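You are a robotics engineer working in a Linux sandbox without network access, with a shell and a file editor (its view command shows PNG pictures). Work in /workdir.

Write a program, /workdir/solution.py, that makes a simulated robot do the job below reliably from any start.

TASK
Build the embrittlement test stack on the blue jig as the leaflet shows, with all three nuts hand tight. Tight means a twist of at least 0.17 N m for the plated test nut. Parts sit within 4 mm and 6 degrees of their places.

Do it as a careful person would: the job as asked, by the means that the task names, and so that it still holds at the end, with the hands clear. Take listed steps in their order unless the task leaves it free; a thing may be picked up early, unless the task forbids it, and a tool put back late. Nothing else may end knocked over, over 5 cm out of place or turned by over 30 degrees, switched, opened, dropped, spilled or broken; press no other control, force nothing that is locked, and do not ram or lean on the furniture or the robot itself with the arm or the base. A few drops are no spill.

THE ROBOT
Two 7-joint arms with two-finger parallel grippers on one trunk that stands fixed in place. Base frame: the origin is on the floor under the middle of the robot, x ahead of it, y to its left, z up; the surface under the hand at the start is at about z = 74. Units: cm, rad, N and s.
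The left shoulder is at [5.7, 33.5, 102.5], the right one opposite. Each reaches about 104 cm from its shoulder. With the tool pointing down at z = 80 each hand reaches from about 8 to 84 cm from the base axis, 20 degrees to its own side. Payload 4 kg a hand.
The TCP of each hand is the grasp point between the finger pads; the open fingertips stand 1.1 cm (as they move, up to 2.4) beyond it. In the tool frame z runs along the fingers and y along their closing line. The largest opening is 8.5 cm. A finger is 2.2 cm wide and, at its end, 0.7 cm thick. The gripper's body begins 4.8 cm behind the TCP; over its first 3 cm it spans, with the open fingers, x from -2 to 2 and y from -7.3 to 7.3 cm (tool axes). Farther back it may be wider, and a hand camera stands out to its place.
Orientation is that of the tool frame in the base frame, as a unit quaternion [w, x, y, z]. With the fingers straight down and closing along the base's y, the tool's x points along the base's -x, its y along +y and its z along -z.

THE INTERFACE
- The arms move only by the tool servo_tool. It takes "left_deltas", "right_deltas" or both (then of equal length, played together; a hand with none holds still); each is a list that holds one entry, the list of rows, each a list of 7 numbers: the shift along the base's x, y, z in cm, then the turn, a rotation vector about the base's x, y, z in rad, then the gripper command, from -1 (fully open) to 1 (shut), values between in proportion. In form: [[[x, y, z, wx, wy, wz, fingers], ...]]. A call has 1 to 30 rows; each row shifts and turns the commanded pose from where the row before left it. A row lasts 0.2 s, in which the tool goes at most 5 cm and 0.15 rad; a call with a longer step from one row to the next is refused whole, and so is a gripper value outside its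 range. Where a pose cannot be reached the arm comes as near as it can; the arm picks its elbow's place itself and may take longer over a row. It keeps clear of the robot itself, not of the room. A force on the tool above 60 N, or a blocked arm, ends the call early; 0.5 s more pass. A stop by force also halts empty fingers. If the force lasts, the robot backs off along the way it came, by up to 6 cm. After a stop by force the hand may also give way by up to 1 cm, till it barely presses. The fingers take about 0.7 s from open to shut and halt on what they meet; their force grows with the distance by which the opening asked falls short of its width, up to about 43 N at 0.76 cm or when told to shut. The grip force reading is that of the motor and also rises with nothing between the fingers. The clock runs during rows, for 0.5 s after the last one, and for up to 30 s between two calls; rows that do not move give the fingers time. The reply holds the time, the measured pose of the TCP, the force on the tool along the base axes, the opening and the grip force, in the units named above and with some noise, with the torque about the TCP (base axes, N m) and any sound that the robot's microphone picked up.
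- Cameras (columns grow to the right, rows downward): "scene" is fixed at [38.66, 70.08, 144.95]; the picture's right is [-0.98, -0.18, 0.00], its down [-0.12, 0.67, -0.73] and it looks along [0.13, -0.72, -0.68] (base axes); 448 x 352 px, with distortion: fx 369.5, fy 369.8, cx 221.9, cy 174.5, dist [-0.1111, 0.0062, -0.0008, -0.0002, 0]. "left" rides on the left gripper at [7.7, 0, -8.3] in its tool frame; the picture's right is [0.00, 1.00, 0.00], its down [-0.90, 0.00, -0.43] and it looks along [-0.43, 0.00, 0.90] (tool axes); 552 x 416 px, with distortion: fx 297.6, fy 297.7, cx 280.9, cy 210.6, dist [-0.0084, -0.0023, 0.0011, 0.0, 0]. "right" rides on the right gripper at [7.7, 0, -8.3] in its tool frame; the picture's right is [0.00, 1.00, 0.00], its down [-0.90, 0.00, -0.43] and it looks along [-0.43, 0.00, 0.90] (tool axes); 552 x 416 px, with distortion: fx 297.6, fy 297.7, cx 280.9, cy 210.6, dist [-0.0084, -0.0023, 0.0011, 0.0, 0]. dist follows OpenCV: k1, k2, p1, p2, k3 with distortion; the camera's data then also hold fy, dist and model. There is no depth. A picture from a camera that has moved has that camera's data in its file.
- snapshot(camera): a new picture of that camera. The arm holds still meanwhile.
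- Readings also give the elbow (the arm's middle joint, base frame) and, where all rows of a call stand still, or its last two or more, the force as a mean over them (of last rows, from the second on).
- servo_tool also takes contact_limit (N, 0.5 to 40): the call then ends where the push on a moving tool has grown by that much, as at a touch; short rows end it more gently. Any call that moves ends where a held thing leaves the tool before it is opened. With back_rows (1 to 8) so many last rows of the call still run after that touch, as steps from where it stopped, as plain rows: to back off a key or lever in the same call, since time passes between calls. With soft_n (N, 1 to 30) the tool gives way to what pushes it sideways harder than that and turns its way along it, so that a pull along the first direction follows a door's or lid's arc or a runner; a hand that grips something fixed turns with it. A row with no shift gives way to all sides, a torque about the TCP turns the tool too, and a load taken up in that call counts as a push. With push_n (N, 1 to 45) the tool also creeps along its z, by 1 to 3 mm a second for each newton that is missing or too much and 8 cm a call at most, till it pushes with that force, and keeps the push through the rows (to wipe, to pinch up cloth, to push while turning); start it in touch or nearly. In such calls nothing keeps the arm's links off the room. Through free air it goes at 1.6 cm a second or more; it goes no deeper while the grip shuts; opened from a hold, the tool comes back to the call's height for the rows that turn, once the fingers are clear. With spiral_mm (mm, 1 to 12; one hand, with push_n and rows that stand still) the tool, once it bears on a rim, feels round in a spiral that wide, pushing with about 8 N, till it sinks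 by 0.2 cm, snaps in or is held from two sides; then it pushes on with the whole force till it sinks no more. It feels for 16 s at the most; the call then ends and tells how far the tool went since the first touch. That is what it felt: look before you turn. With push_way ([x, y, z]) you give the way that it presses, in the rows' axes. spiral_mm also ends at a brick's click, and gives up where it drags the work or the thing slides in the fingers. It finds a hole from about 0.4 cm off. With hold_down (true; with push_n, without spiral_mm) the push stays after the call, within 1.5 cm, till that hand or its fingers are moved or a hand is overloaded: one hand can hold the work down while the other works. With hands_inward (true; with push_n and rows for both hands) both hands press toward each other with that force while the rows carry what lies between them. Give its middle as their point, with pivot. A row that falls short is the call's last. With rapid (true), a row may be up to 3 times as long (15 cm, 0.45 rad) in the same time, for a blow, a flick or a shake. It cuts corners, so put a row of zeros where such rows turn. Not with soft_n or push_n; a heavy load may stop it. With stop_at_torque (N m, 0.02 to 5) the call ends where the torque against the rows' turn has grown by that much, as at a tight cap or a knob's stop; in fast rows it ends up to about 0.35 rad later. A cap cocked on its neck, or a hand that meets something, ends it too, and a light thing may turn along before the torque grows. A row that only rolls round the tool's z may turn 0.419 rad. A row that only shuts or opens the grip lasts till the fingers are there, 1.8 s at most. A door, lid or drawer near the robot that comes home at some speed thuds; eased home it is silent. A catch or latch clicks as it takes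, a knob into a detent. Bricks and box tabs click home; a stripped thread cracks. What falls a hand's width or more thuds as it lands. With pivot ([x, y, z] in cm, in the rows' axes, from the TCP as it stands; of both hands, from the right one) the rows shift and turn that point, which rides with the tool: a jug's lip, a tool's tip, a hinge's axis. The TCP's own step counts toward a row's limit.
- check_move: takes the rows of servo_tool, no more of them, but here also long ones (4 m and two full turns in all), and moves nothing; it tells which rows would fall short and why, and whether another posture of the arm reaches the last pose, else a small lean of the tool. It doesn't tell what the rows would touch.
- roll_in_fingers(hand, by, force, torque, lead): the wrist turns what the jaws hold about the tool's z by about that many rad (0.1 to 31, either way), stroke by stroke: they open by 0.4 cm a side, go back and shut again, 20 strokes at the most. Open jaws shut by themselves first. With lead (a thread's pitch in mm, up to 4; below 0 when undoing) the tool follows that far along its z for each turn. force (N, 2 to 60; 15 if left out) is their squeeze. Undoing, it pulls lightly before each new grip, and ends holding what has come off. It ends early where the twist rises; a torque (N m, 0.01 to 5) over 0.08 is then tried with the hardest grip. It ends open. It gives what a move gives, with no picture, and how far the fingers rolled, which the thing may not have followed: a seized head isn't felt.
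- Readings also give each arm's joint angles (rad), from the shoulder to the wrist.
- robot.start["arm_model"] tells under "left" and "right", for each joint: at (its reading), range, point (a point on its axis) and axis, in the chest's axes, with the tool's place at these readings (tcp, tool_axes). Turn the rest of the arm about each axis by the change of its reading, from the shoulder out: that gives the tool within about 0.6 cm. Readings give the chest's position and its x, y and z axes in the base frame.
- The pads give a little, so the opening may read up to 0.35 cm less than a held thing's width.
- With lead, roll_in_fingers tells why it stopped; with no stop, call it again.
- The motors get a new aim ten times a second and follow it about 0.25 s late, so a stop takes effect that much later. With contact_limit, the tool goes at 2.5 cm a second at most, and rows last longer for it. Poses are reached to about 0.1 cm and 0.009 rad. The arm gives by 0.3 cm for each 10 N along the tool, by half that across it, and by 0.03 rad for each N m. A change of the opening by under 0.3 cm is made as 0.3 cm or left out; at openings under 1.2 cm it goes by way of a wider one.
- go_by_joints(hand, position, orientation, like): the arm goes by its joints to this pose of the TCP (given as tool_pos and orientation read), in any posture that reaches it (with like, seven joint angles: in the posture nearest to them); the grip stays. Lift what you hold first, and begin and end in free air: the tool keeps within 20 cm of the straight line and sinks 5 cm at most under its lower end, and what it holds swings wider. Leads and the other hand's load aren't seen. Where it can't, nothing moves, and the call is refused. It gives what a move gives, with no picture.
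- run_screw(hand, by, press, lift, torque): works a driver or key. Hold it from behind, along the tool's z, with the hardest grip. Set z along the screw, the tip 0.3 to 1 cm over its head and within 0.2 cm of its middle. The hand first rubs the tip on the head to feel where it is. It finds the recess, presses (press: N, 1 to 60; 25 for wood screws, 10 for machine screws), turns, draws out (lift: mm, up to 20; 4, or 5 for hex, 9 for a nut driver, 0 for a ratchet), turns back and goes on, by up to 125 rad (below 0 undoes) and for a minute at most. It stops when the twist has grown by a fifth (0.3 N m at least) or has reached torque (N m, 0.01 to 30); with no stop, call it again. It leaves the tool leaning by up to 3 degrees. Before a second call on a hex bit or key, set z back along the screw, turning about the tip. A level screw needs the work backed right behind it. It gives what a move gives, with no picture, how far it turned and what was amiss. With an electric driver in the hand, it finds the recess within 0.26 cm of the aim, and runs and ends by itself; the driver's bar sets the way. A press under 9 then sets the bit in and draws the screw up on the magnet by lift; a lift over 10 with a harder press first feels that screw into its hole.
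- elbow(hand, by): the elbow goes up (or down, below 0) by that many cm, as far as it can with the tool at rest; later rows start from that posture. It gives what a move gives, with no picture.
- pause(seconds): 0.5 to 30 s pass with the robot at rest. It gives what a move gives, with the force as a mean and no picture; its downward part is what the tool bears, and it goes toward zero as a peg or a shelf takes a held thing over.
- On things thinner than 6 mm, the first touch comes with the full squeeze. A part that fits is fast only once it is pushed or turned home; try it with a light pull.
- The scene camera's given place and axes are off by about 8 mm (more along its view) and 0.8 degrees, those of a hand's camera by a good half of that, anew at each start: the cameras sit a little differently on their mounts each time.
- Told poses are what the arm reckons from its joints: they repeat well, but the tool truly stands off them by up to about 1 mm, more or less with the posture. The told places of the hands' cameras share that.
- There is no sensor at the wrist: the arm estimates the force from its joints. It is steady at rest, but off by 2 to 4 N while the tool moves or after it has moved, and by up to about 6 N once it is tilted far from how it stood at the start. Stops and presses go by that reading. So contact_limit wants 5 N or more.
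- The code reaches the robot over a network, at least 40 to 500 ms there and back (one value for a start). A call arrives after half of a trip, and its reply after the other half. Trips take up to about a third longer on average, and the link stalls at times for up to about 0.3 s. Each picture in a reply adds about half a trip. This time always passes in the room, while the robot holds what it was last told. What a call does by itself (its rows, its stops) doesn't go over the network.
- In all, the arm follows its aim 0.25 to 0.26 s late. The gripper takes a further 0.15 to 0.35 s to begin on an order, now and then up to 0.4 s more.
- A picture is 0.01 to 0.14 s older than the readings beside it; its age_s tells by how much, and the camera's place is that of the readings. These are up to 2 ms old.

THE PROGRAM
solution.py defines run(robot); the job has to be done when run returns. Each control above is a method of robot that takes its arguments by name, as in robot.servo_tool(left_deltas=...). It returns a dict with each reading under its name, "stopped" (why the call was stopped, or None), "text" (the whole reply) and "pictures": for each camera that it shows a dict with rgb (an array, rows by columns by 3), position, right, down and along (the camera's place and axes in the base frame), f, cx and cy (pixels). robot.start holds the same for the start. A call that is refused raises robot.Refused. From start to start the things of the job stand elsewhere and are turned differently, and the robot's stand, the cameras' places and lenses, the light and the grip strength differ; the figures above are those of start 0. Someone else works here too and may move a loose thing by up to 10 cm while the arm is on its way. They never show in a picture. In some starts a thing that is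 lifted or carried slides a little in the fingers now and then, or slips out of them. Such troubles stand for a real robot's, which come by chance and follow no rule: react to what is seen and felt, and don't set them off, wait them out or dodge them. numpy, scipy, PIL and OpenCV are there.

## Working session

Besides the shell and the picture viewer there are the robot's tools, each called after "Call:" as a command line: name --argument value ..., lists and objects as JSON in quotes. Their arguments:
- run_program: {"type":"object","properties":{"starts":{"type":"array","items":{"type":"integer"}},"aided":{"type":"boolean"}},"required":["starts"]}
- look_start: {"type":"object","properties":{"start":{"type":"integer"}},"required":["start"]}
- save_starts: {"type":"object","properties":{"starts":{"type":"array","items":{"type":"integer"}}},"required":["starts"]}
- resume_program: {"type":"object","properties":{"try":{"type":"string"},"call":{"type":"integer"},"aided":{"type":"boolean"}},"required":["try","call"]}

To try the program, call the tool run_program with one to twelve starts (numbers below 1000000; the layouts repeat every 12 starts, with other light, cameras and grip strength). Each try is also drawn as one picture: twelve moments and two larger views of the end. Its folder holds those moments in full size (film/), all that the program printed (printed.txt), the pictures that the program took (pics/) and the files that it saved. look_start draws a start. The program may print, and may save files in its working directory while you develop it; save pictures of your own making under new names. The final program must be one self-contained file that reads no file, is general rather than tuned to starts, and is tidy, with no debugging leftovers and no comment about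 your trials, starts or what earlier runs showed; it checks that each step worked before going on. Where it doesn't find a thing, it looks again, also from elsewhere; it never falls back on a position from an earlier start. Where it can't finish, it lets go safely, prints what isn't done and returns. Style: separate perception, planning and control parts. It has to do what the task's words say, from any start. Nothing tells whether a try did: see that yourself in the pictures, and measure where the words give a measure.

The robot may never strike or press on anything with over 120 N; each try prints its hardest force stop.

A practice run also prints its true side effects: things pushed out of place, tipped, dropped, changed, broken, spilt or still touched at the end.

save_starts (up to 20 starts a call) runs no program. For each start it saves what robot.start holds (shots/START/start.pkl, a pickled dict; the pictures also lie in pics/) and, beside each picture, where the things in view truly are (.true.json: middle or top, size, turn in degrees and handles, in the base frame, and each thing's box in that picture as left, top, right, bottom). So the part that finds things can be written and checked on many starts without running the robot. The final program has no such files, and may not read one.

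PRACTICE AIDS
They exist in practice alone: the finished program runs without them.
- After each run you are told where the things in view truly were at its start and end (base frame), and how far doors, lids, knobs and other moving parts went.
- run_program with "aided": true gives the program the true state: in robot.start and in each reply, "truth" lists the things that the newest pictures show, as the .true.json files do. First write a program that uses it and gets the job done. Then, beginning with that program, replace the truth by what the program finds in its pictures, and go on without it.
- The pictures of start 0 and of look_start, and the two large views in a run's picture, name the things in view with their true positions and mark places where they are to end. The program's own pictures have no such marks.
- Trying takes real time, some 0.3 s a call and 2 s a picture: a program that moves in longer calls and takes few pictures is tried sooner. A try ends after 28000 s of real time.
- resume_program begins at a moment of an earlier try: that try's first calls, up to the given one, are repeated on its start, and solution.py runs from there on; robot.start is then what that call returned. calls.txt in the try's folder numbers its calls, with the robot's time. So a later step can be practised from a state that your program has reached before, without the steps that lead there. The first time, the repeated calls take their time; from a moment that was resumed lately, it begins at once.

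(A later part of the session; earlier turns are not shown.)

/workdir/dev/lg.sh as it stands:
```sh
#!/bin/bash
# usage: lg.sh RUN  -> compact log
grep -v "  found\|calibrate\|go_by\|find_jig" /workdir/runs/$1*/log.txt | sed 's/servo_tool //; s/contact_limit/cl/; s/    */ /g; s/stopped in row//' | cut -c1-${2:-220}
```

Call:
run_program --starts '[1,6,8,11,16,18]' --aided true

```text
start 1: the program ran to its end; ended at 846 s after 421 calls; force stops 0; side effects: none; picture: runs/018_start1/film.png
truly, at the start (base frame, cm): hardened plate middle [69.5, 5.0, 76.3], turned -90.0 degrees; hardened plate middle [69.5, -15.0, 76.3], turned -90.0 degrees; plated test bolt middle [46.1, -12.8, 77.7], turned -130.0 degrees; spacer sleeve middle [75.6, 8.0, 76.2], turned 92.0 degrees; hardened washer middle [58.0, -20.5, 76.0], turned -90.0 degrees; plated test bolt middle [48.2, 24.0, 75.0], turned -83.0 degrees; spacer sleeve middle [73.7, 22.0, 76.2], turned -96.0 degrees; hardened washer middle [58.0, -27.0, 76.0], turned -90.0 degrees; plated test bolt middle [62.6, 10.3, 78.7], turned 170.0 degrees; spacer sleeve middle [71.7, 30.8, 75.2], turned -35.0 degrees; hardened washer middle [58.0, -33.5, 76.0], turned -90.0 degrees; plated test nut middle [72.7, -25.9, 75.7], turned -18.0 degrees; plated test nut middle [58.2, -41.9, 74.7], turned 119.0 degrees; plated test nut middle [66.6, -33.6, 75.7], turned 135.0 degrees; bolt jig middle [59.5, -5.0, 76.3], turned -90.0 degrees; beige kit board middle [66.5, -5.0, 75.0], turned -90.0 degrees
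truly, at the end (base frame, cm): hardened plate middle [59.5, -5.0, 81.8], turned -91.0 degrees; hardened plate middle [59.4, -5.0, 78.3], turned -91.0 degrees; plated test bolt middle [59.5, -5.0, 80.5], turned -152.0 degrees; spacer sleeve middle [59.3, -10.5, 80.0], turned 38.0 degrees; hardened washer middle [58.0, -20.5, 76.0], turned -90.0 degrees; plated test bolt middle [59.4, -10.5, 80.5], turned -150.0 degrees; spacer sleeve middle [59.4, -5.0, 80.0], turned -129.0 degrees; hardened washer middle [58.0, -27.0, 76.0], turned -90.0 degrees; plated test bolt middle [59.4, 0.5, 80.5], turned 151.0 degrees; spacer sleeve middle [59.4, 0.5, 80.0], turned -136.0 degrees; hardened washer middle [58.0, -33.5, 76.0], turned -90.0 degrees; plated test nut middle [72.7, -25.9, 75.7], turned -18.0 degrees; plated test nut middle [58.2, -41.9, 74.7], turned 119.0 degrees; plated test nut middle [66.6, -33.6, 75.7], turned 135.0 degrees
Trying anew: INJECTED drop of plate
Trying anew: INJECTED drop of plate
Trying anew: INJECTED drop of plate
Trying anew: INJECTED drop of plate
Trying anew: INJECTED drop of plate
Trying anew: INJECTED drop of plate
The stack is built and its three nuts are tight.
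calls 421 sim 846.2 real 1007 cpu 154 MB 595

start 6: the program ran to its end; ended at 929 s after 396 calls; force stops 0; side effects: none; picture: runs/018_start6/film.png
truly, at the start (base frame, cm): hardened plate middle [64.5, 15.0, 76.3], turned -90.0 degrees; hardened plate middle [64.5, -5.0, 76.3], turned -90.0 degrees; plated test bolt middle [58.9, 20.6, 78.7], turned 1.0 degrees; spacer sleeve middle [39.9, 35.5, 75.2], turned -47.0 degrees; hardened washer middle [53.0, -10.5, 76.0], turned -90.0 degrees; plated test bolt middle [60.3, 27.7, 78.7], turned 144.0 degrees; spacer sleeve middle [71.0, 19.2, 76.2], turned -42.0 degrees; hardened washer middle [53.0, -17.0, 76.0], turned -90.0 degrees; plated test bolt middle [72.3, 35.2, 78.7], turned 65.0 degrees; spacer sleeve middle [58.2, 35.7, 76.2], turned -161.0 degrees; hardened washer middle [53.0, -23.5, 76.0], turned -90.0 degrees; plated test nut middle [69.3, -29.6, 75.2], turned -176.0 degrees; plated test nut middle [71.7, -12.5, 75.7], turned -63.0 degrees; plated test nut middle [46.3, 1.5, 74.7], turned 6.0 degrees; blue t-shirt middle [61.2, 52.2, 78.4], its own corners (two of the hem, then the upper outer ends) [[62.0, 42.8, 74.3], [59.4, 53.2, 74.2], [74.1, 44.1, 75.2], [55.3, 45.3, 74.1]], the middle of its top edge [64.4, 63.2, 74.5], 12% lying open; bolt jig middle [54.5, 5.0, 76.3], turned -90.0 degrees
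truly, at the end (base frame, cm): hardened plate middle [54.5, 4.9, 78.3], turned -90.0 degrees; hardened plate middle [54.5, 5.1, 81.8], turned -90.0 degrees; plated test bolt middle [54.5, -0.5, 80.5], turned -32.0 degrees; spacer sleeve middle [54.6, 5.0, 80.0], turned -64.0 degrees; hardened washer middle [53.0, -10.5, 76.0], turned -90.0 degrees; spacer sleeve middle [54.5, 10.5, 80.0], turned -89.0 degrees; hardened washer middle [53.0, -17.0, 76.0], turned -90.0 degrees; plated test bolt middle [54.5, 5.0, 80.5], turned 30.0 degrees; spacer sleeve middle [54.5, -0.4, 80.0], turned 141.0 degrees; hardened washer middle [53.0, -23.5, 76.0], turned -90.0 degrees; plated test nut middle [69.3, -29.6, 75.2], turned -176.0 degrees; plated test nut middle [71.7, -12.5, 75.7], turned -63.0 degrees; plated test nut middle [46.3, 1.5, 74.7], turned 6.0 degrees; yellow duster middle [56.7, -43.9, 75.8], its own corners [[60.4, -36.7, 74.1], [64.5, -48.1, 74.1], [59.3, -51.4, 75.6], [48.5, -44.9, 74.1]], 23% lying open; blue t-shirt middle [61.2, 52.2, 78.4], its own corners (two of the hem, then the upper outer ends) [[62.0, 42.8, 74.3], [59.4, 53.2, 74.2], [74.1, 44.1, 75.2], [55.3, 45.3, 74.1]], the middle of its top edge [64.4, 63.2, 74.5], 12% lying open
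Trying anew: INJECTED drop of plate
Trying anew: INJECTED drop of plate
Trying anew: INJECTED drop of plate
Trying anew: INJECTED drop of plate
Trying anew: INJECTED drop of plate
Trying anew: INJECTED drop of plate
The stack is built and its three nuts are tight.
calls 396 sim 928.9 real 1040 cpu 126 MB 602

start 8: the program ran to its end; ended at 1946 s after 629 calls; force stops 0; side effects: none; picture: runs/018_start8/film.png
truly, at the start (base frame, cm): hardened plate middle [69.5, 15.0, 76.3], turned -90.0 degrees; hardened plate middle [69.5, -5.0, 76.3], turned -90.0 degrees; plated test bolt middle [78.1, 34.4, 78.7], turned 167.0 degrees; spacer sleeve middle [50.6, 2.8, 75.2], turned 124.0 degrees; hardened washer middle [58.0, -10.5, 76.0], turned -90.0 degrees; plated test bolt middle [64.2, 36.2, 78.7], turned 148.0 degrees; spacer sleeve middle [62.6, 18.9, 76.2], turned -77.0 degrees; hardened washer middle [58.0, -17.0, 76.0], turned -90.0 degrees; plated test bolt middle [77.3, 23.9, 78.7], turned 23.0 degrees; spacer sleeve middle [39.3, 32.4, 75.2], turned -25.0 degrees; hardened washer middle [58.0, -23.5, 76.0], turned -90.0 degrees; plated test nut middle [56.4, -29.8, 74.7], turned -122.0 degrees; plated test nut middle [63.3, -30.2, 74.7], turned 51.0 degrees; plated test nut middle [78.3, -24.7, 75.7], turned -26.0 degrees; blue t-shirt middle [66.3, 52.2, 78.4], its own corners (two of the hem, then the upper outer ends) [[67.0, 42.8, 74.3], [64.4, 53.2, 74.2], [79.1, 44.1, 75.2], [60.3, 45.3, 74.1]], the middle of its top edge [69.4, 63.2, 74.5], 12% lying open; bolt jig middle [59.5, 5.0, 76.3], turned -90.0 degrees
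truly, at the end (base frame, cm): hardened plate middle [59.5, 5.0, 78.1], turned -91.0 degrees; hardened plate middle [54.8, 5.0, 78.3], turned -93.0 degrees; plated test bolt middle [53.9, 10.5, 77.1], turned 49.0 degrees; spacer sleeve middle [52.6, 10.5, 75.9], turned 52.0 degrees; hardened washer middle [58.0, -10.5, 76.0], turned -90.0 degrees; spacer sleeve middle [52.1, -0.4, 75.9], turned 34.0 degrees; hardened washer middle [59.4, -17.1, 76.6], turned -107.0 degrees; plated test bolt middle [53.7, 5.1, 77.1], turned 157.0 degrees; spacer sleeve middle [52.4, 5.2, 75.8], turned -6.0 degrees; hardened washer middle [58.0, -23.5, 76.0], turned -90.0 degrees; plated test nut middle [56.4, -29.8, 74.7], turned -122.0 degrees; plated test nut middle [63.3, -30.2, 74.7], turned 51.0 degrees; plated test nut middle [78.3, -24.7, 75.7], turned -26.0 degrees
Trying anew: INJECTED drop of plate
Trying anew: INJECTED drop of plate
Trying anew: INJECTED drop of plate
Trying anew: INJECTED drop of plate
Trying anew: INJECTED drop of plate
Trying anew: INJECTED drop of plate
Trying anew: the right arm fell short
Trying anew: the right arm fell short
Trying anew: the plate does not sit as it should
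Trying anew: no plate is to be found within reach
Not done: the upper plate (no plate is to be found within reach)
calls 629 sim 1945.9 real 2466 cpu 931 MB 596

start 11: the program ran to its end; ended at 426 s after 238 calls; force stops 0; side effects: none; picture: runs/018_start11/film.png
truly, at the start (base frame, cm): hardened plate middle [64.5, 5.0, 76.3], turned -90.0 degrees; hardened plate middle [64.5, -15.0, 76.3], turned -90.0 degrees; plated test bolt middle [70.9, -0.7, 78.7], turned -72.0 degrees; spacer sleeve middle [58.8, 13.8, 76.2], turned -117.0 degrees; hardened washer middle [53.0, -20.5, 76.0], turned -90.0 degrees; plated test bolt middle [35.4, 11.8, 77.7], turned 13.0 degrees; spacer sleeve middle [59.8, 20.3, 76.2], turned 22.0 degrees; hardened washer middle [53.0, -27.0, 76.0], turned -90.0 degrees; plated test bolt middle [71.7, 30.9, 77.7], turned 117.0 degrees; spacer sleeve middle [49.7, 24.9, 76.2], turned 178.0 degrees; hardened washer middle [53.0, -33.5, 76.0], turned -90.0 degrees; plated test nut middle [47.6, 0.0, 74.7], turned -69.0 degrees; plated test nut middle [71.3, -11.2, 75.7], turned -75.0 degrees; plated test nut middle [71.0, -33.0, 75.7], turned 123.0 degrees; bolt jig middle [54.5, -5.0, 76.3], turned -90.0 degrees; beige kit board middle [61.5, -5.0, 75.0], turned -90.0 degrees
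truly, at the end (base frame, cm): hardened plate middle [54.5, -5.0, 78.3], turned -90.0 degrees; hardened plate middle [54.6, -5.0, 81.8], turned -90.0 degrees; plated test bolt middle [54.5, -10.5, 80.5], turned -90.0 degrees; spacer sleeve middle [54.6, -5.1, 80.0], turned -135.0 degrees; hardened washer middle [53.0, -20.5, 76.0], turned -90.0 degrees; plated test bolt middle [54.5, 0.5, 80.5], turned 29.0 degrees; spacer sleeve middle [54.5, -10.5, 80.0], turned 0.0 degrees; hardened washer middle [53.0, -27.0, 76.0], turned -90.0 degrees; plated test bolt middle [54.5, -5.0, 80.5], turned 90.0 degrees; spacer sleeve middle [54.5, 0.5, 80.0], turned 43.0 degrees; hardened washer middle [53.0, -33.5, 76.0], turned -90.0 degrees; plated test nut middle [47.6, 0.0, 74.7], turned -69.0 degrees; plated test nut middle [71.3, -11.2, 75.7], turned -75.0 degrees; plated test nut middle [71.0, -33.0, 75.7], turned 123.0 degrees; yellow duster middle [56.7, -53.9, 75.8], its own corners [[60.4, -46.7, 74.1], [64.5, -58.1, 74.1], [59.3, -61.4, 75.6], [48.5, -54.9, 74.1]], 23% lying open; blue t-shirt middle [61.3, 42.2, 78.4], its own corners (two of the hem, then the upper outer ends) [[62.0, 32.8, 74.3], [59.4, 43.2, 74.2], [74.1, 34.1, 75.2], [55.3, 35.3, 74.1]], the middle of its top edge [64.4, 53.2, 74.5], 12% lying open
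Trying anew: INJECTED drop of plate
Trying anew: INJECTED drop of plate
Trying anew: INJECTED drop of plate
The stack is built and its three nuts are tight.
calls 238 sim 426.2 real 512 cpu 60 MB 598

start 16: the program ran to its end; ended at 622 s after 321 calls; force stops 0; side effects: none; picture: runs/018_start16/film.png
truly, at the start (base frame, cm): hardened plate middle [69.5, 5.0, 76.3], turned -90.0 degrees; hardened plate middle [69.5, -15.0, 76.3], turned -90.0 degrees; plated test bolt middle [75.6, -2.0, 78.7], turned 157.0 degrees; spacer sleeve middle [63.5, 8.4, 76.2], turned -9.0 degrees; hardened washer middle [58.0, -20.5, 76.0], turned -90.0 degrees; plated test bolt middle [70.4, 23.6, 78.7], turned 76.0 degrees; spacer sleeve middle [77.0, 7.2, 76.2], turned 53.0 degrees; hardened washer middle [58.0, -27.0, 76.0], turned -90.0 degrees; plated test bolt middle [65.2, 25.2, 78.7], turned 121.0 degrees; spacer sleeve middle [76.3, 19.1, 76.2], turned 122.0 degrees; hardened washer middle [58.0, -33.5, 76.0], turned -90.0 degrees; plated test nut middle [77.2, -28.6, 75.7], turned -145.0 degrees; plated test nut middle [67.3, -42.1, 74.7], turned 38.0 degrees; plated test nut middle [67.9, -33.1, 75.7], turned 123.0 degrees; bolt jig middle [59.5, -5.0, 76.3], turned -90.0 degrees; beige kit board middle [66.5, -5.0, 75.0], turned -90.0 degrees
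truly, at the end (base frame, cm): hardened plate middle [59.5, -5.0, 81.8], turned -90.0 degrees; hardened plate middle [59.5, -5.0, 78.3], turned -90.0 degrees; plated test bolt middle [59.5, -10.5, 80.5], turned -92.0 degrees; spacer sleeve middle [59.5, -5.1, 80.0], turned -45.0 degrees; hardened washer middle [58.0, -20.5, 76.0], turned -90.0 degrees; plated test bolt middle [59.5, -5.0, 80.5], turned 30.0 degrees; spacer sleeve middle [59.4, -10.5, 80.0], turned 57.0 degrees; hardened washer middle [58.0, -27.0, 76.0], turned -90.0 degrees; plated test bolt middle [59.5, 0.5, 80.5], turned 91.0 degrees; spacer sleeve middle [59.6, 0.6, 80.0], turned 109.0 degrees; hardened washer middle [58.0, -33.5, 76.0], turned -90.0 degrees; plated test nut middle [77.2, -28.6, 75.7], turned -145.0 degrees; plated test nut middle [67.3, -42.1, 74.7], turned 38.0 degrees; plated test nut middle [67.9, -33.1, 75.7], turned 123.0 degrees
Trying anew: INJECTED drop of plate
Trying anew: INJECTED drop of plate
Trying anew: INJECTED drop of plate
Trying anew: INJECTED drop of plate
The stack is built and its three nuts are tight.
calls 321 sim 622.0 real 768 cpu 129 MB 597

start 18: the program ran to its end; ended at 466 s after 240 calls; force stops 0; side effects: none; picture: runs/018_start18/film.png
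truly, at the start (base frame, cm): hardened plate middle [64.5, 15.0, 76.3], turned -90.0 degrees; hardened plate middle [64.5, -5.0, 76.3], turned -90.0 degrees; plated test bolt middle [58.9, 20.6, 78.7], turned 1.0 degrees; spacer sleeve middle [39.9, 35.5, 75.2], turned -47.0 degrees; hardened washer middle [53.0, -10.5, 76.0], turned -90.0 degrees; plated test bolt middle [60.3, 27.7, 78.7], turned 144.0 degrees; spacer sleeve middle [71.0, 19.2, 76.2], turned -42.0 degrees; hardened washer middle [53.0, -17.0, 76.0], turned -90.0 degrees; plated test bolt middle [72.3, 35.2, 78.7], turned 65.0 degrees; spacer sleeve middle [58.2, 35.7, 76.2], turned -161.0 degrees; hardened washer middle [53.0, -23.5, 76.0], turned -90.0 degrees; plated test nut middle [69.3, -29.6, 75.2], turned -176.0 degrees; plated test nut middle [71.7, -12.5, 75.7], turned -63.0 degrees; plated test nut middle [46.3, 1.5, 74.7], turned 6.0 degrees; bolt jig middle [54.5, 5.0, 76.3], turned -90.0 degrees; beige kit board middle [61.5, 5.0, 75.0], turned -90.0 degrees
truly, at the end (base frame, cm): hardened plate middle [54.5, 5.0, 81.8], turned -89.0 degrees; hardened plate middle [54.5, 4.9, 78.3], turned -90.0 degrees; plated test bolt middle [54.5, -0.5, 80.5], turned -29.0 degrees; spacer sleeve middle [54.4, 5.0, 80.0], turned -61.0 degrees; hardened washer middle [53.0, -10.5, 76.0], turned -90.0 degrees; plated test bolt middle [54.5, 10.5, 80.5], turned 92.0 degrees; spacer sleeve middle [54.4, 10.4, 80.0], turned -58.0 degrees; hardened washer middle [53.0, -17.0, 76.0], turned -90.0 degrees; plated test bolt middle [54.5, 5.0, 80.5], turned 27.0 degrees; spacer sleeve middle [54.4, -0.5, 80.0], turned 155.0 degrees; hardened washer middle [53.0, -23.5, 76.0], turned -90.0 degrees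; plated test nut middle [69.3, -29.6, 75.2], turned -176.0 degrees; plated test nut middle [71.7, -12.5, 75.7], turned -63.0 degrees; plated test nut middle [46.3, 1.5, 74.7], turned 6.0 degrees; yellow duster middle [56.7, -43.9, 75.8], its own corners [[60.4, -36.7, 74.1], [64.5, -48.1, 74.1], [59.3, -51.4, 75.6], [48.5, -44.9, 74.1]], 23% lying open; blue t-shirt middle [61.2, 52.2, 78.4], its own corners (two of the hem, then the upper outer ends) [[62.0, 42.8, 74.3], [59.4, 53.2, 74.2], [74.1, 44.1, 75.2], [55.3, 45.3, 74.1]], the middle of its top edge [64.4, 63.2, 74.5], 12% lying open
Trying anew: INJECTED drop of plate
Trying anew: INJECTED drop of plate
Trying anew: INJECTED drop of plate
The stack is built and its three nuts are tight.
calls 240 sim 465.6 real 580 cpu 94 MB 595
```

```bash
cd /workdir; for s in 1 6 11 16 18; do echo == $s; grep  "LANDED\|SHOVE\|NO GRASP\|grasp .* plate\|put_back\|MISHAP" runs/018_start$s/log.txt | grep -v INJECTED | cut -c1-200; done; echo == 8; dev/lg.sh 018_start8 230 | awk '/INJECT plate/{c++} c>=4' | head -90
```

```text
== 1
[142  284  376] grasp left plate[69.55  5.   76.33] t0 y90 s1.02 e25.1 tcp [69.55  5.47 78.08] lean 15 spin 100 open 5.8 w 4.0 slack 6.4 seat cost 1.3
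[152  299  389] LANDED [([69.5, 5.0, 76.3], 0, -90.0), ([69.5, -15.0, 76.3], 0, -90.0)] jig [59.54 -5.08 76.34]
[162  312  401] grasp left plate[69.55  5.07 76.36] t0 y90 s0.98 e23.3 tcp [69.55  5.54 78.11] lean 15 spin 100 open 5.8 w 4.0 slack 6.4 seat cost 1.3
[172  327  415] LANDED [([65.0, 0.4, 76.3], 27, -90.0), ([69.5, -15.0, 76.3], 0, -90.0)] jig [59.54 -5.08 76.34]
[189  375  459] NO GRASP plate[65.02  0.36 76.48] t26 y89 s0.97 e24.6
[195  391  480] SHOVE True plate[65.06 -7.65 76.48] t26 y89 s0.97 e24.6 err[ 0.06 -0.45  0.98] tilt 0 yaw -90.0
[199  397  487] NO GRASP plate[65.06 -7.34 75.55] t0 y90 s1.03 e25.1
[208  435  534] SHOVE True plate[ 65.04 -19.25  75.55] t0 y90 s1.03 e25.1 err[ 0.04 -0.75  0.05] tilt 0 yaw -90.0
[213  441  541] grasp right plate[ 69.53 -15.06  76.33] t0 y90 s1.01 e27.3 tcp [ 69.53 -15.06  78.14] lean 0 spin 106 open 5.8 w 4.0 slack 7.0 seat cost 2.1
[223  458  558] LANDED [([65.0, -18.5, 75.5], 0, -90.0), ([59.5, -5.1, 78.3], 0, -91.0)] jig [59.54 -5.08 76.34]
[294  584  692] grasp right plate[ 65.05 -18.59  75.51] t0 y89 s1.06 e27.8 tcp [ 65.02 -20.79  77.4 ] lean 0 spin 103 open 5.8 w 4.0 slack 12.9 seat cost 2.6
[304  599  710] LANDED [([66.1, -10.1, 76.0], 165, -90.0), ([59.5, -5.0, 78.3], 0, -90.0)] jig [59.54 -5.08 76.34]
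[317  616  726] grasp right plate[ 66.11 -10.19  76.01] t15 y90 s1.03 e25.2 tcp [ 65.49 -16.96  78.14] lean 16 spin 102 open 5.8 w 4.0 slack 20.2 seat cost 9.9
[327  633  747] LANDED [([66.9, -15.0, 76.2], 11, -104.0), ([59.4, -5.0, 78.3], 0, -91.0)] jig [59.54 -5.08 76.34]
[340  651  764] grasp right plate[ 66.91 -15.07  76.24] t11 y75 s1.06 e26.3 tcp [ 65.71 -18.27  77.92] lean 11 spin 124 open 5.8 w 4.0 slack 17.4 seat cost 4.6
[350  668  783] LANDED [([65.1, -6.7, 76.4], 151, -93.0), ([59.4, -5.0, 78.3], 0, -91.0)] jig [59.54 -5.08 76.34]
[362  688  804] NO GRASP plate[65.16 -6.76 76.4 ] t28 y87 s1.06 e28.3
[368  704  820] SHOVE True plate[65.14 -4.7  76.4 ] t28 y87 s1.06 e28.3 err[0.14 0.4  0.9 ] tilt 180 yaw -90.0
[372  712  828] NO GRASP plate[65.07 -5.16 75.52] t0 y90 s1.12 e27.7
[378  738  858] SHOVE True plate[65.09 -3.41 75.52] t0 y90 s1.12 e27.7 err[-0.01  0.39  0.02] tilt 180 yaw -90.0
[382  743  864] NO GRASP plate[65.11 -3.75 75.51] t0 y89 s1.00 e19.2
[388  766  893] SHOVE True plate[65.12 -2.24 75.51] t0 y89 s1.00 e19.2 err[0.02 0.36 0.01] tilt 180 yaw -90.0
[392  775  901] NO GRASP plate[65.1  -2.56 75.5 ] t0 y89 s1.00 e19.2
[399  805  952] SHOVE True plate[65.26  9.21 75.5 ] t0 y89 s1.00 e19.2 err[0.16 0.71 0.  ] tilt 180 yaw -91.0
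[405  817  965] grasp left plate[65.18  8.41 75.55] t0 y89 s0.92 e21.6 tcp [65.21 10.61 77.4 ] lean 0 spin 110 open 5.8 w 4.0 slack 9.6 seat cost 2.7
== 6
[120  294  342] grasp left plate[64.48 14.97 76.24] t0 y90 s0.95 e23.9 tcp [64.48 14.97 78.05] lean 0 spin 107 open 5.8 w 4.0 slack 11.9 seat cost 0.6
[130  314  361] LANDED [([59.4, 6.4, 76.6], 148, -91.0), ([64.5, -5.0, 76.3], 0, -90.0)] jig [54.47  5.01 76.28]
[142  339  384] NO GRASP plate[59.33  6.47 76.45] t31 y89 s1.03 e25.1
[149  358  412] SHOVE True plate[59.21 18.33 76.45] t31 y89 s1.03 e25.1 err[-0.99  0.83  0.95] tilt 180 yaw -91.0
[154  365  420] grasp left plate[60.11 17.54 75.44] t0 y89 s0.95 e20.5 tcp [60.18 20.84 77.33] lean 0 spin 102 open 5.8 w 4.0 slack 17.7 seat cost 3.6
[164  384  436] LANDED [([58.8, 12.1, 76.7], 137, -90.0), ([64.5, -5.0, 76.3], 0, -90.0)] jig [54.47  5.01 76.28]
[180  423  479] NO GRASP plate[58.93 12.21 76.67] t33 y90 s0.87 e18.5
[187  452  512] SHOVE True plate[58.9  24.07 76.67] t33 y90 s0.87 e18.5 err[-1.1   0.77  1.17] tilt 180 yaw -90.0
[192  459  520] grasp left plate[59.97 23.31 75.45] t0 y90 s1.00 e24.2 tcp [59.97 23.15 77.42] lean 5 spin 107 open 5.8 w 4.0 slack 17.8 seat cost 1.0
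[202  480  538] LANDED [([54.6, 5.0, 78.3], 180, -90.0), ([64.5, -5.0, 76.3], 0, -90.0)] jig [54.47  5.01 76.28]
[273  623  678] grasp right plate[64.48 -4.99 76.25] t0 y90 s1.05 e26.7 tcp [64.48 -4.99 78.06] lean 0 spin 116 open 5.8 w 4.0 slack 8.4 seat cost 0.8
[283  645  699] LANDED [([54.5, 4.9, 78.3], 180, -90.0), ([60.2, 3.8, 75.5], 180, -91.0)] jig [54.47  5.01 76.28]
[295  666  720] NO GRASP plate[60.24  3.78 75.47] t0 y89 s1.04 e21.9
[303  706  781] SHOVE True plate[60.33 -7.23 75.47] t0 y89 s1.04 e21.9 err[ 0.23 -0.53 -0.03] tilt 180 yaw -90.0
[310  728  797] grasp right plate[60.1  -6.68 75.46] t0 y90 s0.99 e22.4 tcp [60.1  -9.98 77.33] lean 0 spin 114 open 5.8 w 4.0 slack 14.5 seat cost 3.9
[320  747  817] LANDED [([54.5, 4.9, 78.3], 180, -90.0), ([60.0, 1.1, 76.4], 28, -91.0)] jig [54.47  5.01 76.28]
[336  789  859] NO GRASP plate[60.01  1.11 76.32] t21 y88 s0.88 e16.7
[345  825  914] SHOVE True plate[ 60.06 -10.9   76.32] t21 y88 s0.88 e16.7 err[ 0.06 -7.7   0.82] tilt 0 yaw -90.0
[356  849  939] grasp right plate[60.03 -3.18 75.47] t0 y90 s1.02 e23.1 tcp [60.01 -9.78 77.33] lean 0 spin 114 open 5.8 w 4.0 slack 14.5 seat cost 7.6
[366  871  963] LANDED [([54.5, 4.9, 78.3], 180, -90.0), ([61.2, 2.6, 76.0], 176, -85.0)] jig [54.47  5.01 76.28]
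[379  893  987] grasp right plate[61.21  2.55 75.92] t4 y95 s1.06 e27.0 tcp [61.66 -2.97 78.08] lean 1 spin 113 open 4.7 w 4.0 slack 10.4 seat cost 9.0
== 11
[120  239  326] grasp left plate[64.49  4.92 76.27] t0 y90 s0.92 e22.4 tcp [64.49  4.92 78.09] lean 0 spin 116 open 5.8 w 4.0 slack 8.8 seat cost 0.8
[130  256  342] LANDED [([54.5, -5.1, 78.3], 0, -90.0), ([64.5, -15.0, 76.3], 0, -90.0)] jig [54.48 -5.02 76.28]
[200  368  456] grasp right plate[ 64.48 -15.04  76.27] t0 y90 s1.00 e26.7 tcp [ 64.48 -15.04  78.08] lean 0 spin 108 open 5.8 w 4.0 slack 11.8 seat cost 0.6
[210  383  471] LANDED [([54.5, -5.0, 78.3], 0, -90.0), ([61.9, -8.7, 76.1], 176, -92.0)] jig [54.48 -5.02 76.28]
[223  399  489] grasp right plate[61.88 -8.69 75.98] t4 y88 s0.98 e23.7 tcp [61.88 -8.57 77.79] lean 4 spin 120 open 4.7 w 4.0 slack 11.1 seat cost 3.4
[233  417  505] LANDED [([54.5, -5.0, 78.3], 0, -90.0), ([54.6, -5.0, 81.8], 180, -90.0)] jig [54.48 -5.02 76.28]
== 16
[128  257  381] grasp right plate[ 69.49 -15.05  76.25] t0 y90 s1.05 e29.1 tcp [ 69.49 -15.05  78.06] lean 0 spin 106 open 5.8 w 4.0 slack 6.9 seat cost 0.6
[138  273  396] LANDED [([69.5, 5.0, 76.3], 0, -90.0), ([59.5, -5.1, 78.3], 0, -90.0)] jig [59.5  -4.99 76.27]
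[232  428  541] grasp left plate[69.49  5.15 76.09] t0 y90 s1.01 e24.9 tcp [69.49  5.47 77.88] lean 10 spin 106 open 5.8 w 4.0 slack 5.6 seat cost 1.3
[242  442  555] LANDED [([64.9, -5.3, 76.4], 152, -90.0), ([59.5, -5.0, 78.3], 0, -90.0)] jig [59.5  -4.99 76.27]
[259  496  608] NO GRASP plate[64.81 -5.16 76.3 ] t28 y90 s1.00 e26.4
[267  522  635] SHOVE True plate[64.89  3.43 76.3 ] t28 y90 s1.00 e26.4 err[-0.21  0.83  0.8 ] tilt 180 yaw -90.0
[272  526  642] grasp right plate[65.14  2.57 75.45] t0 y90 s0.99 e24.1 tcp [65.17  6.5  77.53] lean 15 spin 112 open 5.8 w 4.0 slack 5.9 seat cost 7.5
[282  542  661] LANDED [([65.0, -4.2, 75.5], 0, -90.0), ([59.5, -5.0, 78.3], 0, -90.0)] jig [59.5  -4.99 76.27]
[294  560  678] NO GRASP plate[65.04 -4.22 75.46] t0 y90 s1.15 e30.5
[301  590  732] SHOVE True plate[65.12  7.55 75.46] t0 y90 s1.15 e30.5 err[-0.08  0.75 -0.04] tilt 0 yaw -90.0
[306  596  741] grasp right plate[65.21  6.82 75.44] t0 y89 s1.07 e25.6 tcp [65.2   6.35 77.53] lean 15 spin 112 open 5.8 w 4.0 slack 6.0 seat cost 3.4
[316  613  761] LANDED [([59.5, -5.0, 81.8], 0, -90.0), ([59.5, -5.0, 78.3], 0, -90.0)] jig [59.5  -4.99 76.27]
== 18
[122  263  380] grasp right plate[64.5  -4.96 76.29] t0 y90 s0.96 e22.9 tcp [64.5  -4.96 78.1 ] lean 0 spin 116 open 5.8 w 4.0 slack 8.2 seat cost 0.8
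[132  280  396] LANDED [([64.5, 15.0, 76.3], 0, -90.0), ([62.0, -2.5, 76.1], 17, -89.0)] jig [54.52  4.98 76.28]
[145  299  416] grasp right plate[62.03 -2.51 76.01] t12 y92 s1.02 e24.2 tcp [61.75 -6.91 77.88] lean 12 spin 124 open 5.8 w 4.0 slack 17.5 seat cost 5.9
[155  320  433] LANDED [([64.5, 15.0, 76.3], 0, -90.0), ([54.5, 5.0, 78.3], 0, -90.0)] jig [54.52  4.98 76.28]
[225  440  555] grasp left plate[64.52 15.03 76.26] t0 y90 s0.96 e24.4 tcp [64.52 15.03 78.07] lean 0 spin 108 open 5.8 w 4.0 slack 12.1 seat cost 0.6
[235  456  573] LANDED [([54.5, 5.0, 81.8], 0, -89.0), ([54.5, 4.9, 78.3], 0, -90.0)] jig [54.52  4.98 76.28]
== 8
[307  628  702] INJECT plate row 6 of 10
[310  634  708] LANDED [([65.7, -0.4, 76.0], 13, -90.0), ([59.5, 5.0, 78.3], 0, -89.0)] jig [59.5 4.96 76.26]
[310  634  708] MISHAP present INJECTED drop of plate
[310  634  708] recover
[314  643  715] in_seat [312, 314] None err[-0. -0.04  3.41] tilt 0 yaw -89.0
[318  651  723] examine [60.55  3.06 75.46] ('plate', 25) [316, 318] ['plate[65.77 -0.52 75.8 ] t14 y90 s1.09 e20.6 err[ 0.07 -0.12 -0.2 ] tilt 13 yaw -90.0']
[318  651  723] inspected ['bolt[59.49 10.46 80.46] t0 y-91 s1.11 e8.2', 'bolt[59.5 4.96 80.46] t0 y-90 s1.14 e8.7', 'bolt[59.5  -0.54 80.46] t0 y-89 s1.02 e8.2', 'plate[59.5 4.96 78.21] t0 y-89 s0.99 e0.0', 'sleeve[59.49 10.46 79
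[322  659  729] examine [65.77 -0.52 75.8 ] ('plate',) [320, 322] ['plate[65.69 -0.46 75.94] t12 y90 s0.99 e27.2 err[-0.01 -0.06 -0.06] tilt 13 yaw -90.0']
[325  666  735] grasp left plate[65.69 -0.46 75.94] t12 y90 s0.99 e27.2 tcp [65.3  -7.06 77.84] lean 12 spin 132 open 5.8 w 4.0 slack 6.9 seat cost 7.9
[329  674  741] {'cl': 8.0} [65.25, -7.01, 77.82] gap 5.8 F [0.9, -1.0, 0.0]  
[331  680  752] picked gap 4.0 load [-6.57  0. 1.94] err[-0.2 0.08  1.22] tilt 16 yaw -93.0
[332  680  753] INJECT plate row 8 of 8
[335  686  764] LANDED [([63.7, -4.8, 76.7], 40, -107.0), ([59.4, 5.0, 78.3], 0, -91.0)] jig [59.5 4.96 76.26]
[335  686  764] MISHAP present INJECTED drop of plate
[335  686  764] recover
[339  692  770] in_seat [337, 339] None err[ 0.1  -0.04  3.41] tilt 0 yaw -91.0
[343  698  779] find_fallen plate [341, 343] []
[343  698  779] examine [59.46  5. 75.46] ('plate', 25) [341, 343] []
[347  710  796] find_fallen plate [345, 347] ['plate[63.74 -4.79 76.56] t39 y73 s0.98 e19.8']
[347  710  796] examine [59.46  5. 75.46] ('plate', 31) [345, 347] ['plate[63.74 -4.79 76.56] t39 y73 s0.98 e19.8 err[ 0.04  0.01 -0.14] tilt 40 yaw -107.0']
[347  710  796] inspected ['bolt[59.49 10.46 80.46] t0 y-91 s1.11 e8.2', 'bolt[59.5 4.96 80.46] t0 y-90 s1.14 e8.7', 'bolt[59.5  -0.54 80.46] t0 y-89 s1.02 e8.2', 'plate[59.5 4.96 78.21] t0 y-89 s0.99 e0.0', 'sleeve[59.49 10.46 79
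[351  726  807] examine [63.74 -4.79 76.56] ('plate',) [349, 351] ['plate[63.7  -4.81 76.58] t39 y73 s0.99 e26.2 err[ 0. -0.01 -0.12] tilt 40 yaw -107.0']
[351  726  807] NO GRASP plate[63.7  -4.81 76.58] t39 y73 s0.99 e26.2
[354  736  815] {'cl': 8.0} [63.66, 4.74, 79.52] gap 0.0 F [2.0, -1.2, 1.0]  
[355  739  822] {'cl': 14.0} [63.39, 0.42, 79.78] gap 0.0 F [-0.3, -2.0, 3.3]  14 (left hand): TOUCH 
[357  742  826] SHOVE True plate[63.43 -8.58 76.58] t39 y73 s0.99 e26.2 err[ 0.13 -0.48 -0.02] tilt 35 yaw -107.0
[361  748  834] find_fallen plate [359, 361] ['plate[63.29 -8.11 76.46] t36 y74 s0.99 e24.7']
[361  748  834] examine [63.43 -8.58 76.58] ('plate',) [359, 361] ['plate[63.29 -8.11 76.46] t36 y74 s0.99 e24.7 err[-0.01 -0.01 -0.14] tilt 35 yaw -107.0']
[361  748  834] NO GRASP plate[63.29 -8.11 76.46] t36 y74 s0.99 e24.7
[365  764  847] {'cl': 8.0} [63.28, 1.62, 79.48] gap 0.0 F [0.2, 0.9, 0.4]  
[366  771  855] {'cl': 14.0} [63.27, -8.52, 79.55] gap 0.0 F [0.3, 0.4, -1.2]  
[367  773  857] {'cl': 14.0} [63.27, -10.54, 79.53] gap 0.0 F [0.0, 0.5, -0.4]  
[369  776  859] SHOVE True plate[ 63.28 -19.86  76.46] t36 y74 s0.99 e24.7 err[-0.22 -8.96  0.96] tilt 0 yaw -104.0
[373  781  868] examine [ 63.28 -19.86  76.46] ('plate',) [371, 373] []
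[377  791  877] examine [ 63.48 -10.85  75.46] ('plate',) [375, 377] ['plate[ 63.52 -10.89  75.45] t0 y75 s1.05 e25.8 err[ 0.02  0.01 -0.05] tilt 0 yaw -104.0']
[378  791  878] grasp right plate[ 63.52 -10.89  75.45] t0 y75 s1.05 e25.8 tcp [63.8  -9.83 77.31] lean 0 spin 127 open 5.2 w 4.0 slack 10.8 seat cost 3.4
[382  800  883] {'cl': 8.0} [63.7, -9.86, 77.3] gap 5.24 F [1.1, 0.2, 0.1]  
[384  804  890] picked gap 4.0 load [-1.07 -0. 1.89] err[-0.04 -0.03 -0.05] tilt 0 yaw -105.0
[385  804  890] INJECT plate row 8 of 11
[388  810  896] LANDED [([65.0, -2.8, 75.5], 180, -91.0), ([59.4, 5.0, 78.3], 0, -91.0)] jig [59.5 4.96 76.26]
[388  810  896] MISHAP present INJECTED drop of plate
[388  810  896] recover
[392  818  902] in_seat [390, 392] None err[ 0.1  -0.04  3.41] tilt 0 yaw -91.0
[396  826  909] examine [60.01  2.81 75.46] ('plate', 25) [394, 396] ['plate[64.95 -2.78 75.45] t0 y89 s0.98 e15.6 err[-0.05  0.02 -0.05] tilt 180 yaw -91.0']
[396  826  909] inspected ['bolt[59.49 10.46 80.46] t0 y-91 s1.11 e8.2', 'bolt[59.5 4.96 80.46] t0 y-90 s1.14 e8.7', 'bolt[59.5  -0.54 80.46] t0 y-89 s1.02 e8.2', 'plate[59.5 4.96 78.21] t0 y-89 s0.99 e0.0', 'sleeve[59.49 10.46 79
[400  833  915] examine [64.95 -2.78 75.45] ('plate',) [398, 400] ['plate[64.96 -2.82 75.45] t0 y89 s1.05 e24.1 err[-0.04 -0.02 -0.05] tilt 180 yaw -91.0']
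[401  833  917] grasp right plate[64.96 -2.82 75.45] t0 y89 s1.05 e24.1 tcp [64.87 -9.89 77.52] lean 15 spin 95 open 5.8 w 4.0 slack 12.5 seat cost 9.4
[405  840  921] {'cl': 8.0} [64.83, -9.88, 77.5] gap 5.8 F [1.9, 0.6, 0.0]  
[407  843  928] picked gap 4.0 load [6.31 0. 3.82] err[-0.04  0.08  1.02] tilt 171 yaw -91.0
[409  846  937] MISHAP present the right arm fell short
[409  846  937] recover
[411  851  948] MISHAP present the right arm fell short
[411  851  948] recover
[414  852  953] in_hand 414 d [-0.2  0.  -0. ] rot [-0. -0.39  0.04] s-0.00 err[-12.95 2.93 0.39] tilt 148 yaw -94.0
[414  852  953] present table [41.49  7.95 74.46] lean 15
[416  856  960] {'cl': 7.0} [48.26, 7.92, 77.05] gap 4.0 F [-2.0, 1.3, -3.1]  5 (right hand): TOUCH 
[418  858  963] set_down True
[423  868  971] in_seat [421, 423] None err[ 4.7  -0.04  3.41] tilt 148 yaw -93.0
[423  868  971] inspected ['bolt[59.49 10.46 80.46] t0 y-91 s1.11 e8.2', 'bolt[59.5 4.96 80.46] t0 y-90 s1.14 e8.7', 'bolt[59.5  -0.54 80.46] t0 y-89 s1.02 e8.2', 'plate[59.5 4.96 78.21] t0 y-89 s0.99 e0.0', 'sleeve[59.49 10.46 79
[429  883  987] examine [41.49  7.95 74.46] ('plate',) [427, 429] ['plate[42.2 8.44 74.44] t0 y0 s1.07 e30.0 err[ 0. -0.06 -0.06] tilt 0 yaw 180.0']
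[430  883  989] grasp left plate[42.2 8.44 74.44] t0 y0 s1.07 e30.0 tcp [42.2 8.44 76.31] lean 0 spin 35 open 5.8 w 4.0 slack 29.5 seat cost 0.8
[434  896  996] {'cl': 8.0} [42.19, 8.5, 76.37] gap 5.8 F [2.1, -3.3, 2.2]  
[436  900 1001] picked gap 4.0 load [-0.06 -0. 1.89] err[-0.03 -0.05 -0.05] tilt 0 yaw -180.0
[439  903 1008] in_hand 439 d [-0.03  0.02 -0.01] rot [-0.01 -0.1 0.25] s0.96 err[-0.07  0.01 -0.1 ] tilt 1 yaw -90.0
[439  903 1008] present seat [59.5 4.96 81.71] lean 0
[439  903 1008] shift [-0.22 -0.01  0.  ] err[-0.03 -0.04 -0.04] tilt 0 yaw -91.0
[441  908 1015] {'cl': 8.0} [59.22, 4.84, 83.08] gap 4.0 F [3.3, -2.6, -3.1]  
[441  908 1015] insert True off [-0.29 -0.04 -0.51] err[0.3  0.06 0.41] tilt 1 yaw -90.0
[445  913 1020] in_seat [445] None err[-0. -0.04  3.61] tilt 0 yaw -91.0
[447  916 1026] in_seat [445, 447] None err[-0. -0.04  3.61] tilt 0 yaw -91.0
[449  923 1031] in_seat [445, 447, 449] None err[-0. -0.04  3.61] tilt 0 yaw -91.0
[449  923 1031] MISHAP add_part the plate does not sit as it should
[449  923 1031] recover
[453  928 1036] in_seat [451, 453] None err[-0. -0.04  3.61] tilt 0 yaw -91.0
[457  933 1081] find_fallen plate [455, 457] []
[457  933 1081] examine [59.5 4.96 81.71] ('plate', 25) [455, 457] []
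[462  975 1140] find_fallen plate [460, 462] []
[462  975 1140] examine [59.5 4.96 81.71] ('plate', 31) [460, 462] []
[467 1019 1203] find_fallen plate [465, 467] []
[467 1019 1203] examine [59.5 4.96 81.71] ('plate', 38) [465, 467] []
[467 1019 1203] inspected ['bolt[59.49 10.46 80.46] t0 y-91 s1.11 e8.2', 'bolt[59.5 4.96 80.46] t0 y-90 s1.14 e8.7', 'bolt[59.5  -0.54 80.46] t0 y-89 s1.02 e8.2', 'plate[59.5 4.96 78.21] t0 y-89 s0.99 e0.0', 'sleeve[59.49 10.46 79
[477 1069 1233] sweep left (33, (120, 30), 0) [469, 471, 473, 475, 477]
[477 1069 1294] find_fallen plate [469, 471, 473, 475, 477] []
[489 1123 1324] sweep right (33, (120, 30), 0) [481, 483, 485, 487, 489]
[489 1123 1384] find_fallen plate [481, 483, 485, 487, 489] []
[499 1173 1413] sweep right (26, (60, 150), -6) [491, 493, 495, 497, 499]
[499 1173 1448] find_fallen plate [491, 493, 495, 497, 499] []
[510 1226 1481] sweep left (26, (60, 150), -6) [502, 504, 506, 508, 510]
[510 1226 1513] find_fallen plate [502, 504, 506, 508, 510] []
[520 1285 1549] sweep left (26, (210, 30), 5) [512, 514, 516, 518, 520]
```

```bash
cd /workdir && grep -h -A1 "picked gap [34]\.[09]" runs/018*/log.txt | grep "picked gap 4\|picked gap 3.9" | awk '{$1="";$2="";print}' | grep -v "load \[ *-\?0\.[0-9]* " | cut -c1-130; ls runs/018_start8/film | head -20
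```

```text
  703] picked gap 4.0 load [2.17 0. 1.85] err[-0.03 -0.04 -0. ] tilt 0 yaw -90.0
  739] picked gap 4.0 load [6.49 0. 2.88] err[-0.26 -0.02 1.04] tilt 162 yaw -92.0
  777] picked gap 4.0 load [3.31 0. 1.95] err[ 0.05 -0.08 -0.09] tilt 11 yaw -104.0
  975] picked gap 4.0 load [ 2.2 -0. 1.86] err[ 0.04 -0.09 0.09] tilt 180 yaw -91.0
  654] picked gap 4.0 load [-4.33 -0. 1.38] err[ 0.05 -0.04 0.07] tilt 178 yaw -90.0
  427] picked gap 4.0 load [ 4.43 -0. 1.85] err[-0.12 -0.07 0.53] tilt 15 yaw -90.0
  429] picked gap 4.01 load [ 3.33 -0. 1.87] err[-0.07 -0.12 -0.05] tilt 179 yaw -91.0
  809] picked gap 4.01 load [ 3.37 -0. 1.87] err[0.04 0.03 0. ] tilt 180 yaw -90.0
  954] picked gap 4.01 load [6.59 0. 1.83] err[-0.03 -0.06 0.13] tilt 1 yaw -90.0
  1005] picked gap 4.01 load [ 5.52 -0. 2.25] err[ 0.05 -0.08 -0.1 ] tilt 176 yaw -85.0
  555] picked gap 4.0 load [ 5.45 -0. 1.96] err[-0.02 -0.09 -0.23] tilt 0 yaw -90.0
  702] picked gap 4.0 load [ 1.13 -0. 2.31] err[-0.01 -0.1 -0.05] tilt 180 yaw -90.0
  752] picked gap 4.0 load [-6.57 0. 1.94] err[-0.2 0.08 1.22] tilt 16 yaw -93.0
  890] picked gap 4.0 load [-1.07 -0. 1.89] err[-0.04 -0.03 -0.05] tilt 0 yaw -105.0
  928] picked gap 4.0 load [6.31 0. 3.82] err[-0.04 0.08 1.02] tilt 171 yaw -91.0
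00_0s.png
01_51s.png
02_108s.png
03_155s.png
04_287s.png
05_400s.png
06_622s.png
07_863s.png
08_1111s.png
09_1328s.png
10_1702s.png
11_1946s.png
```

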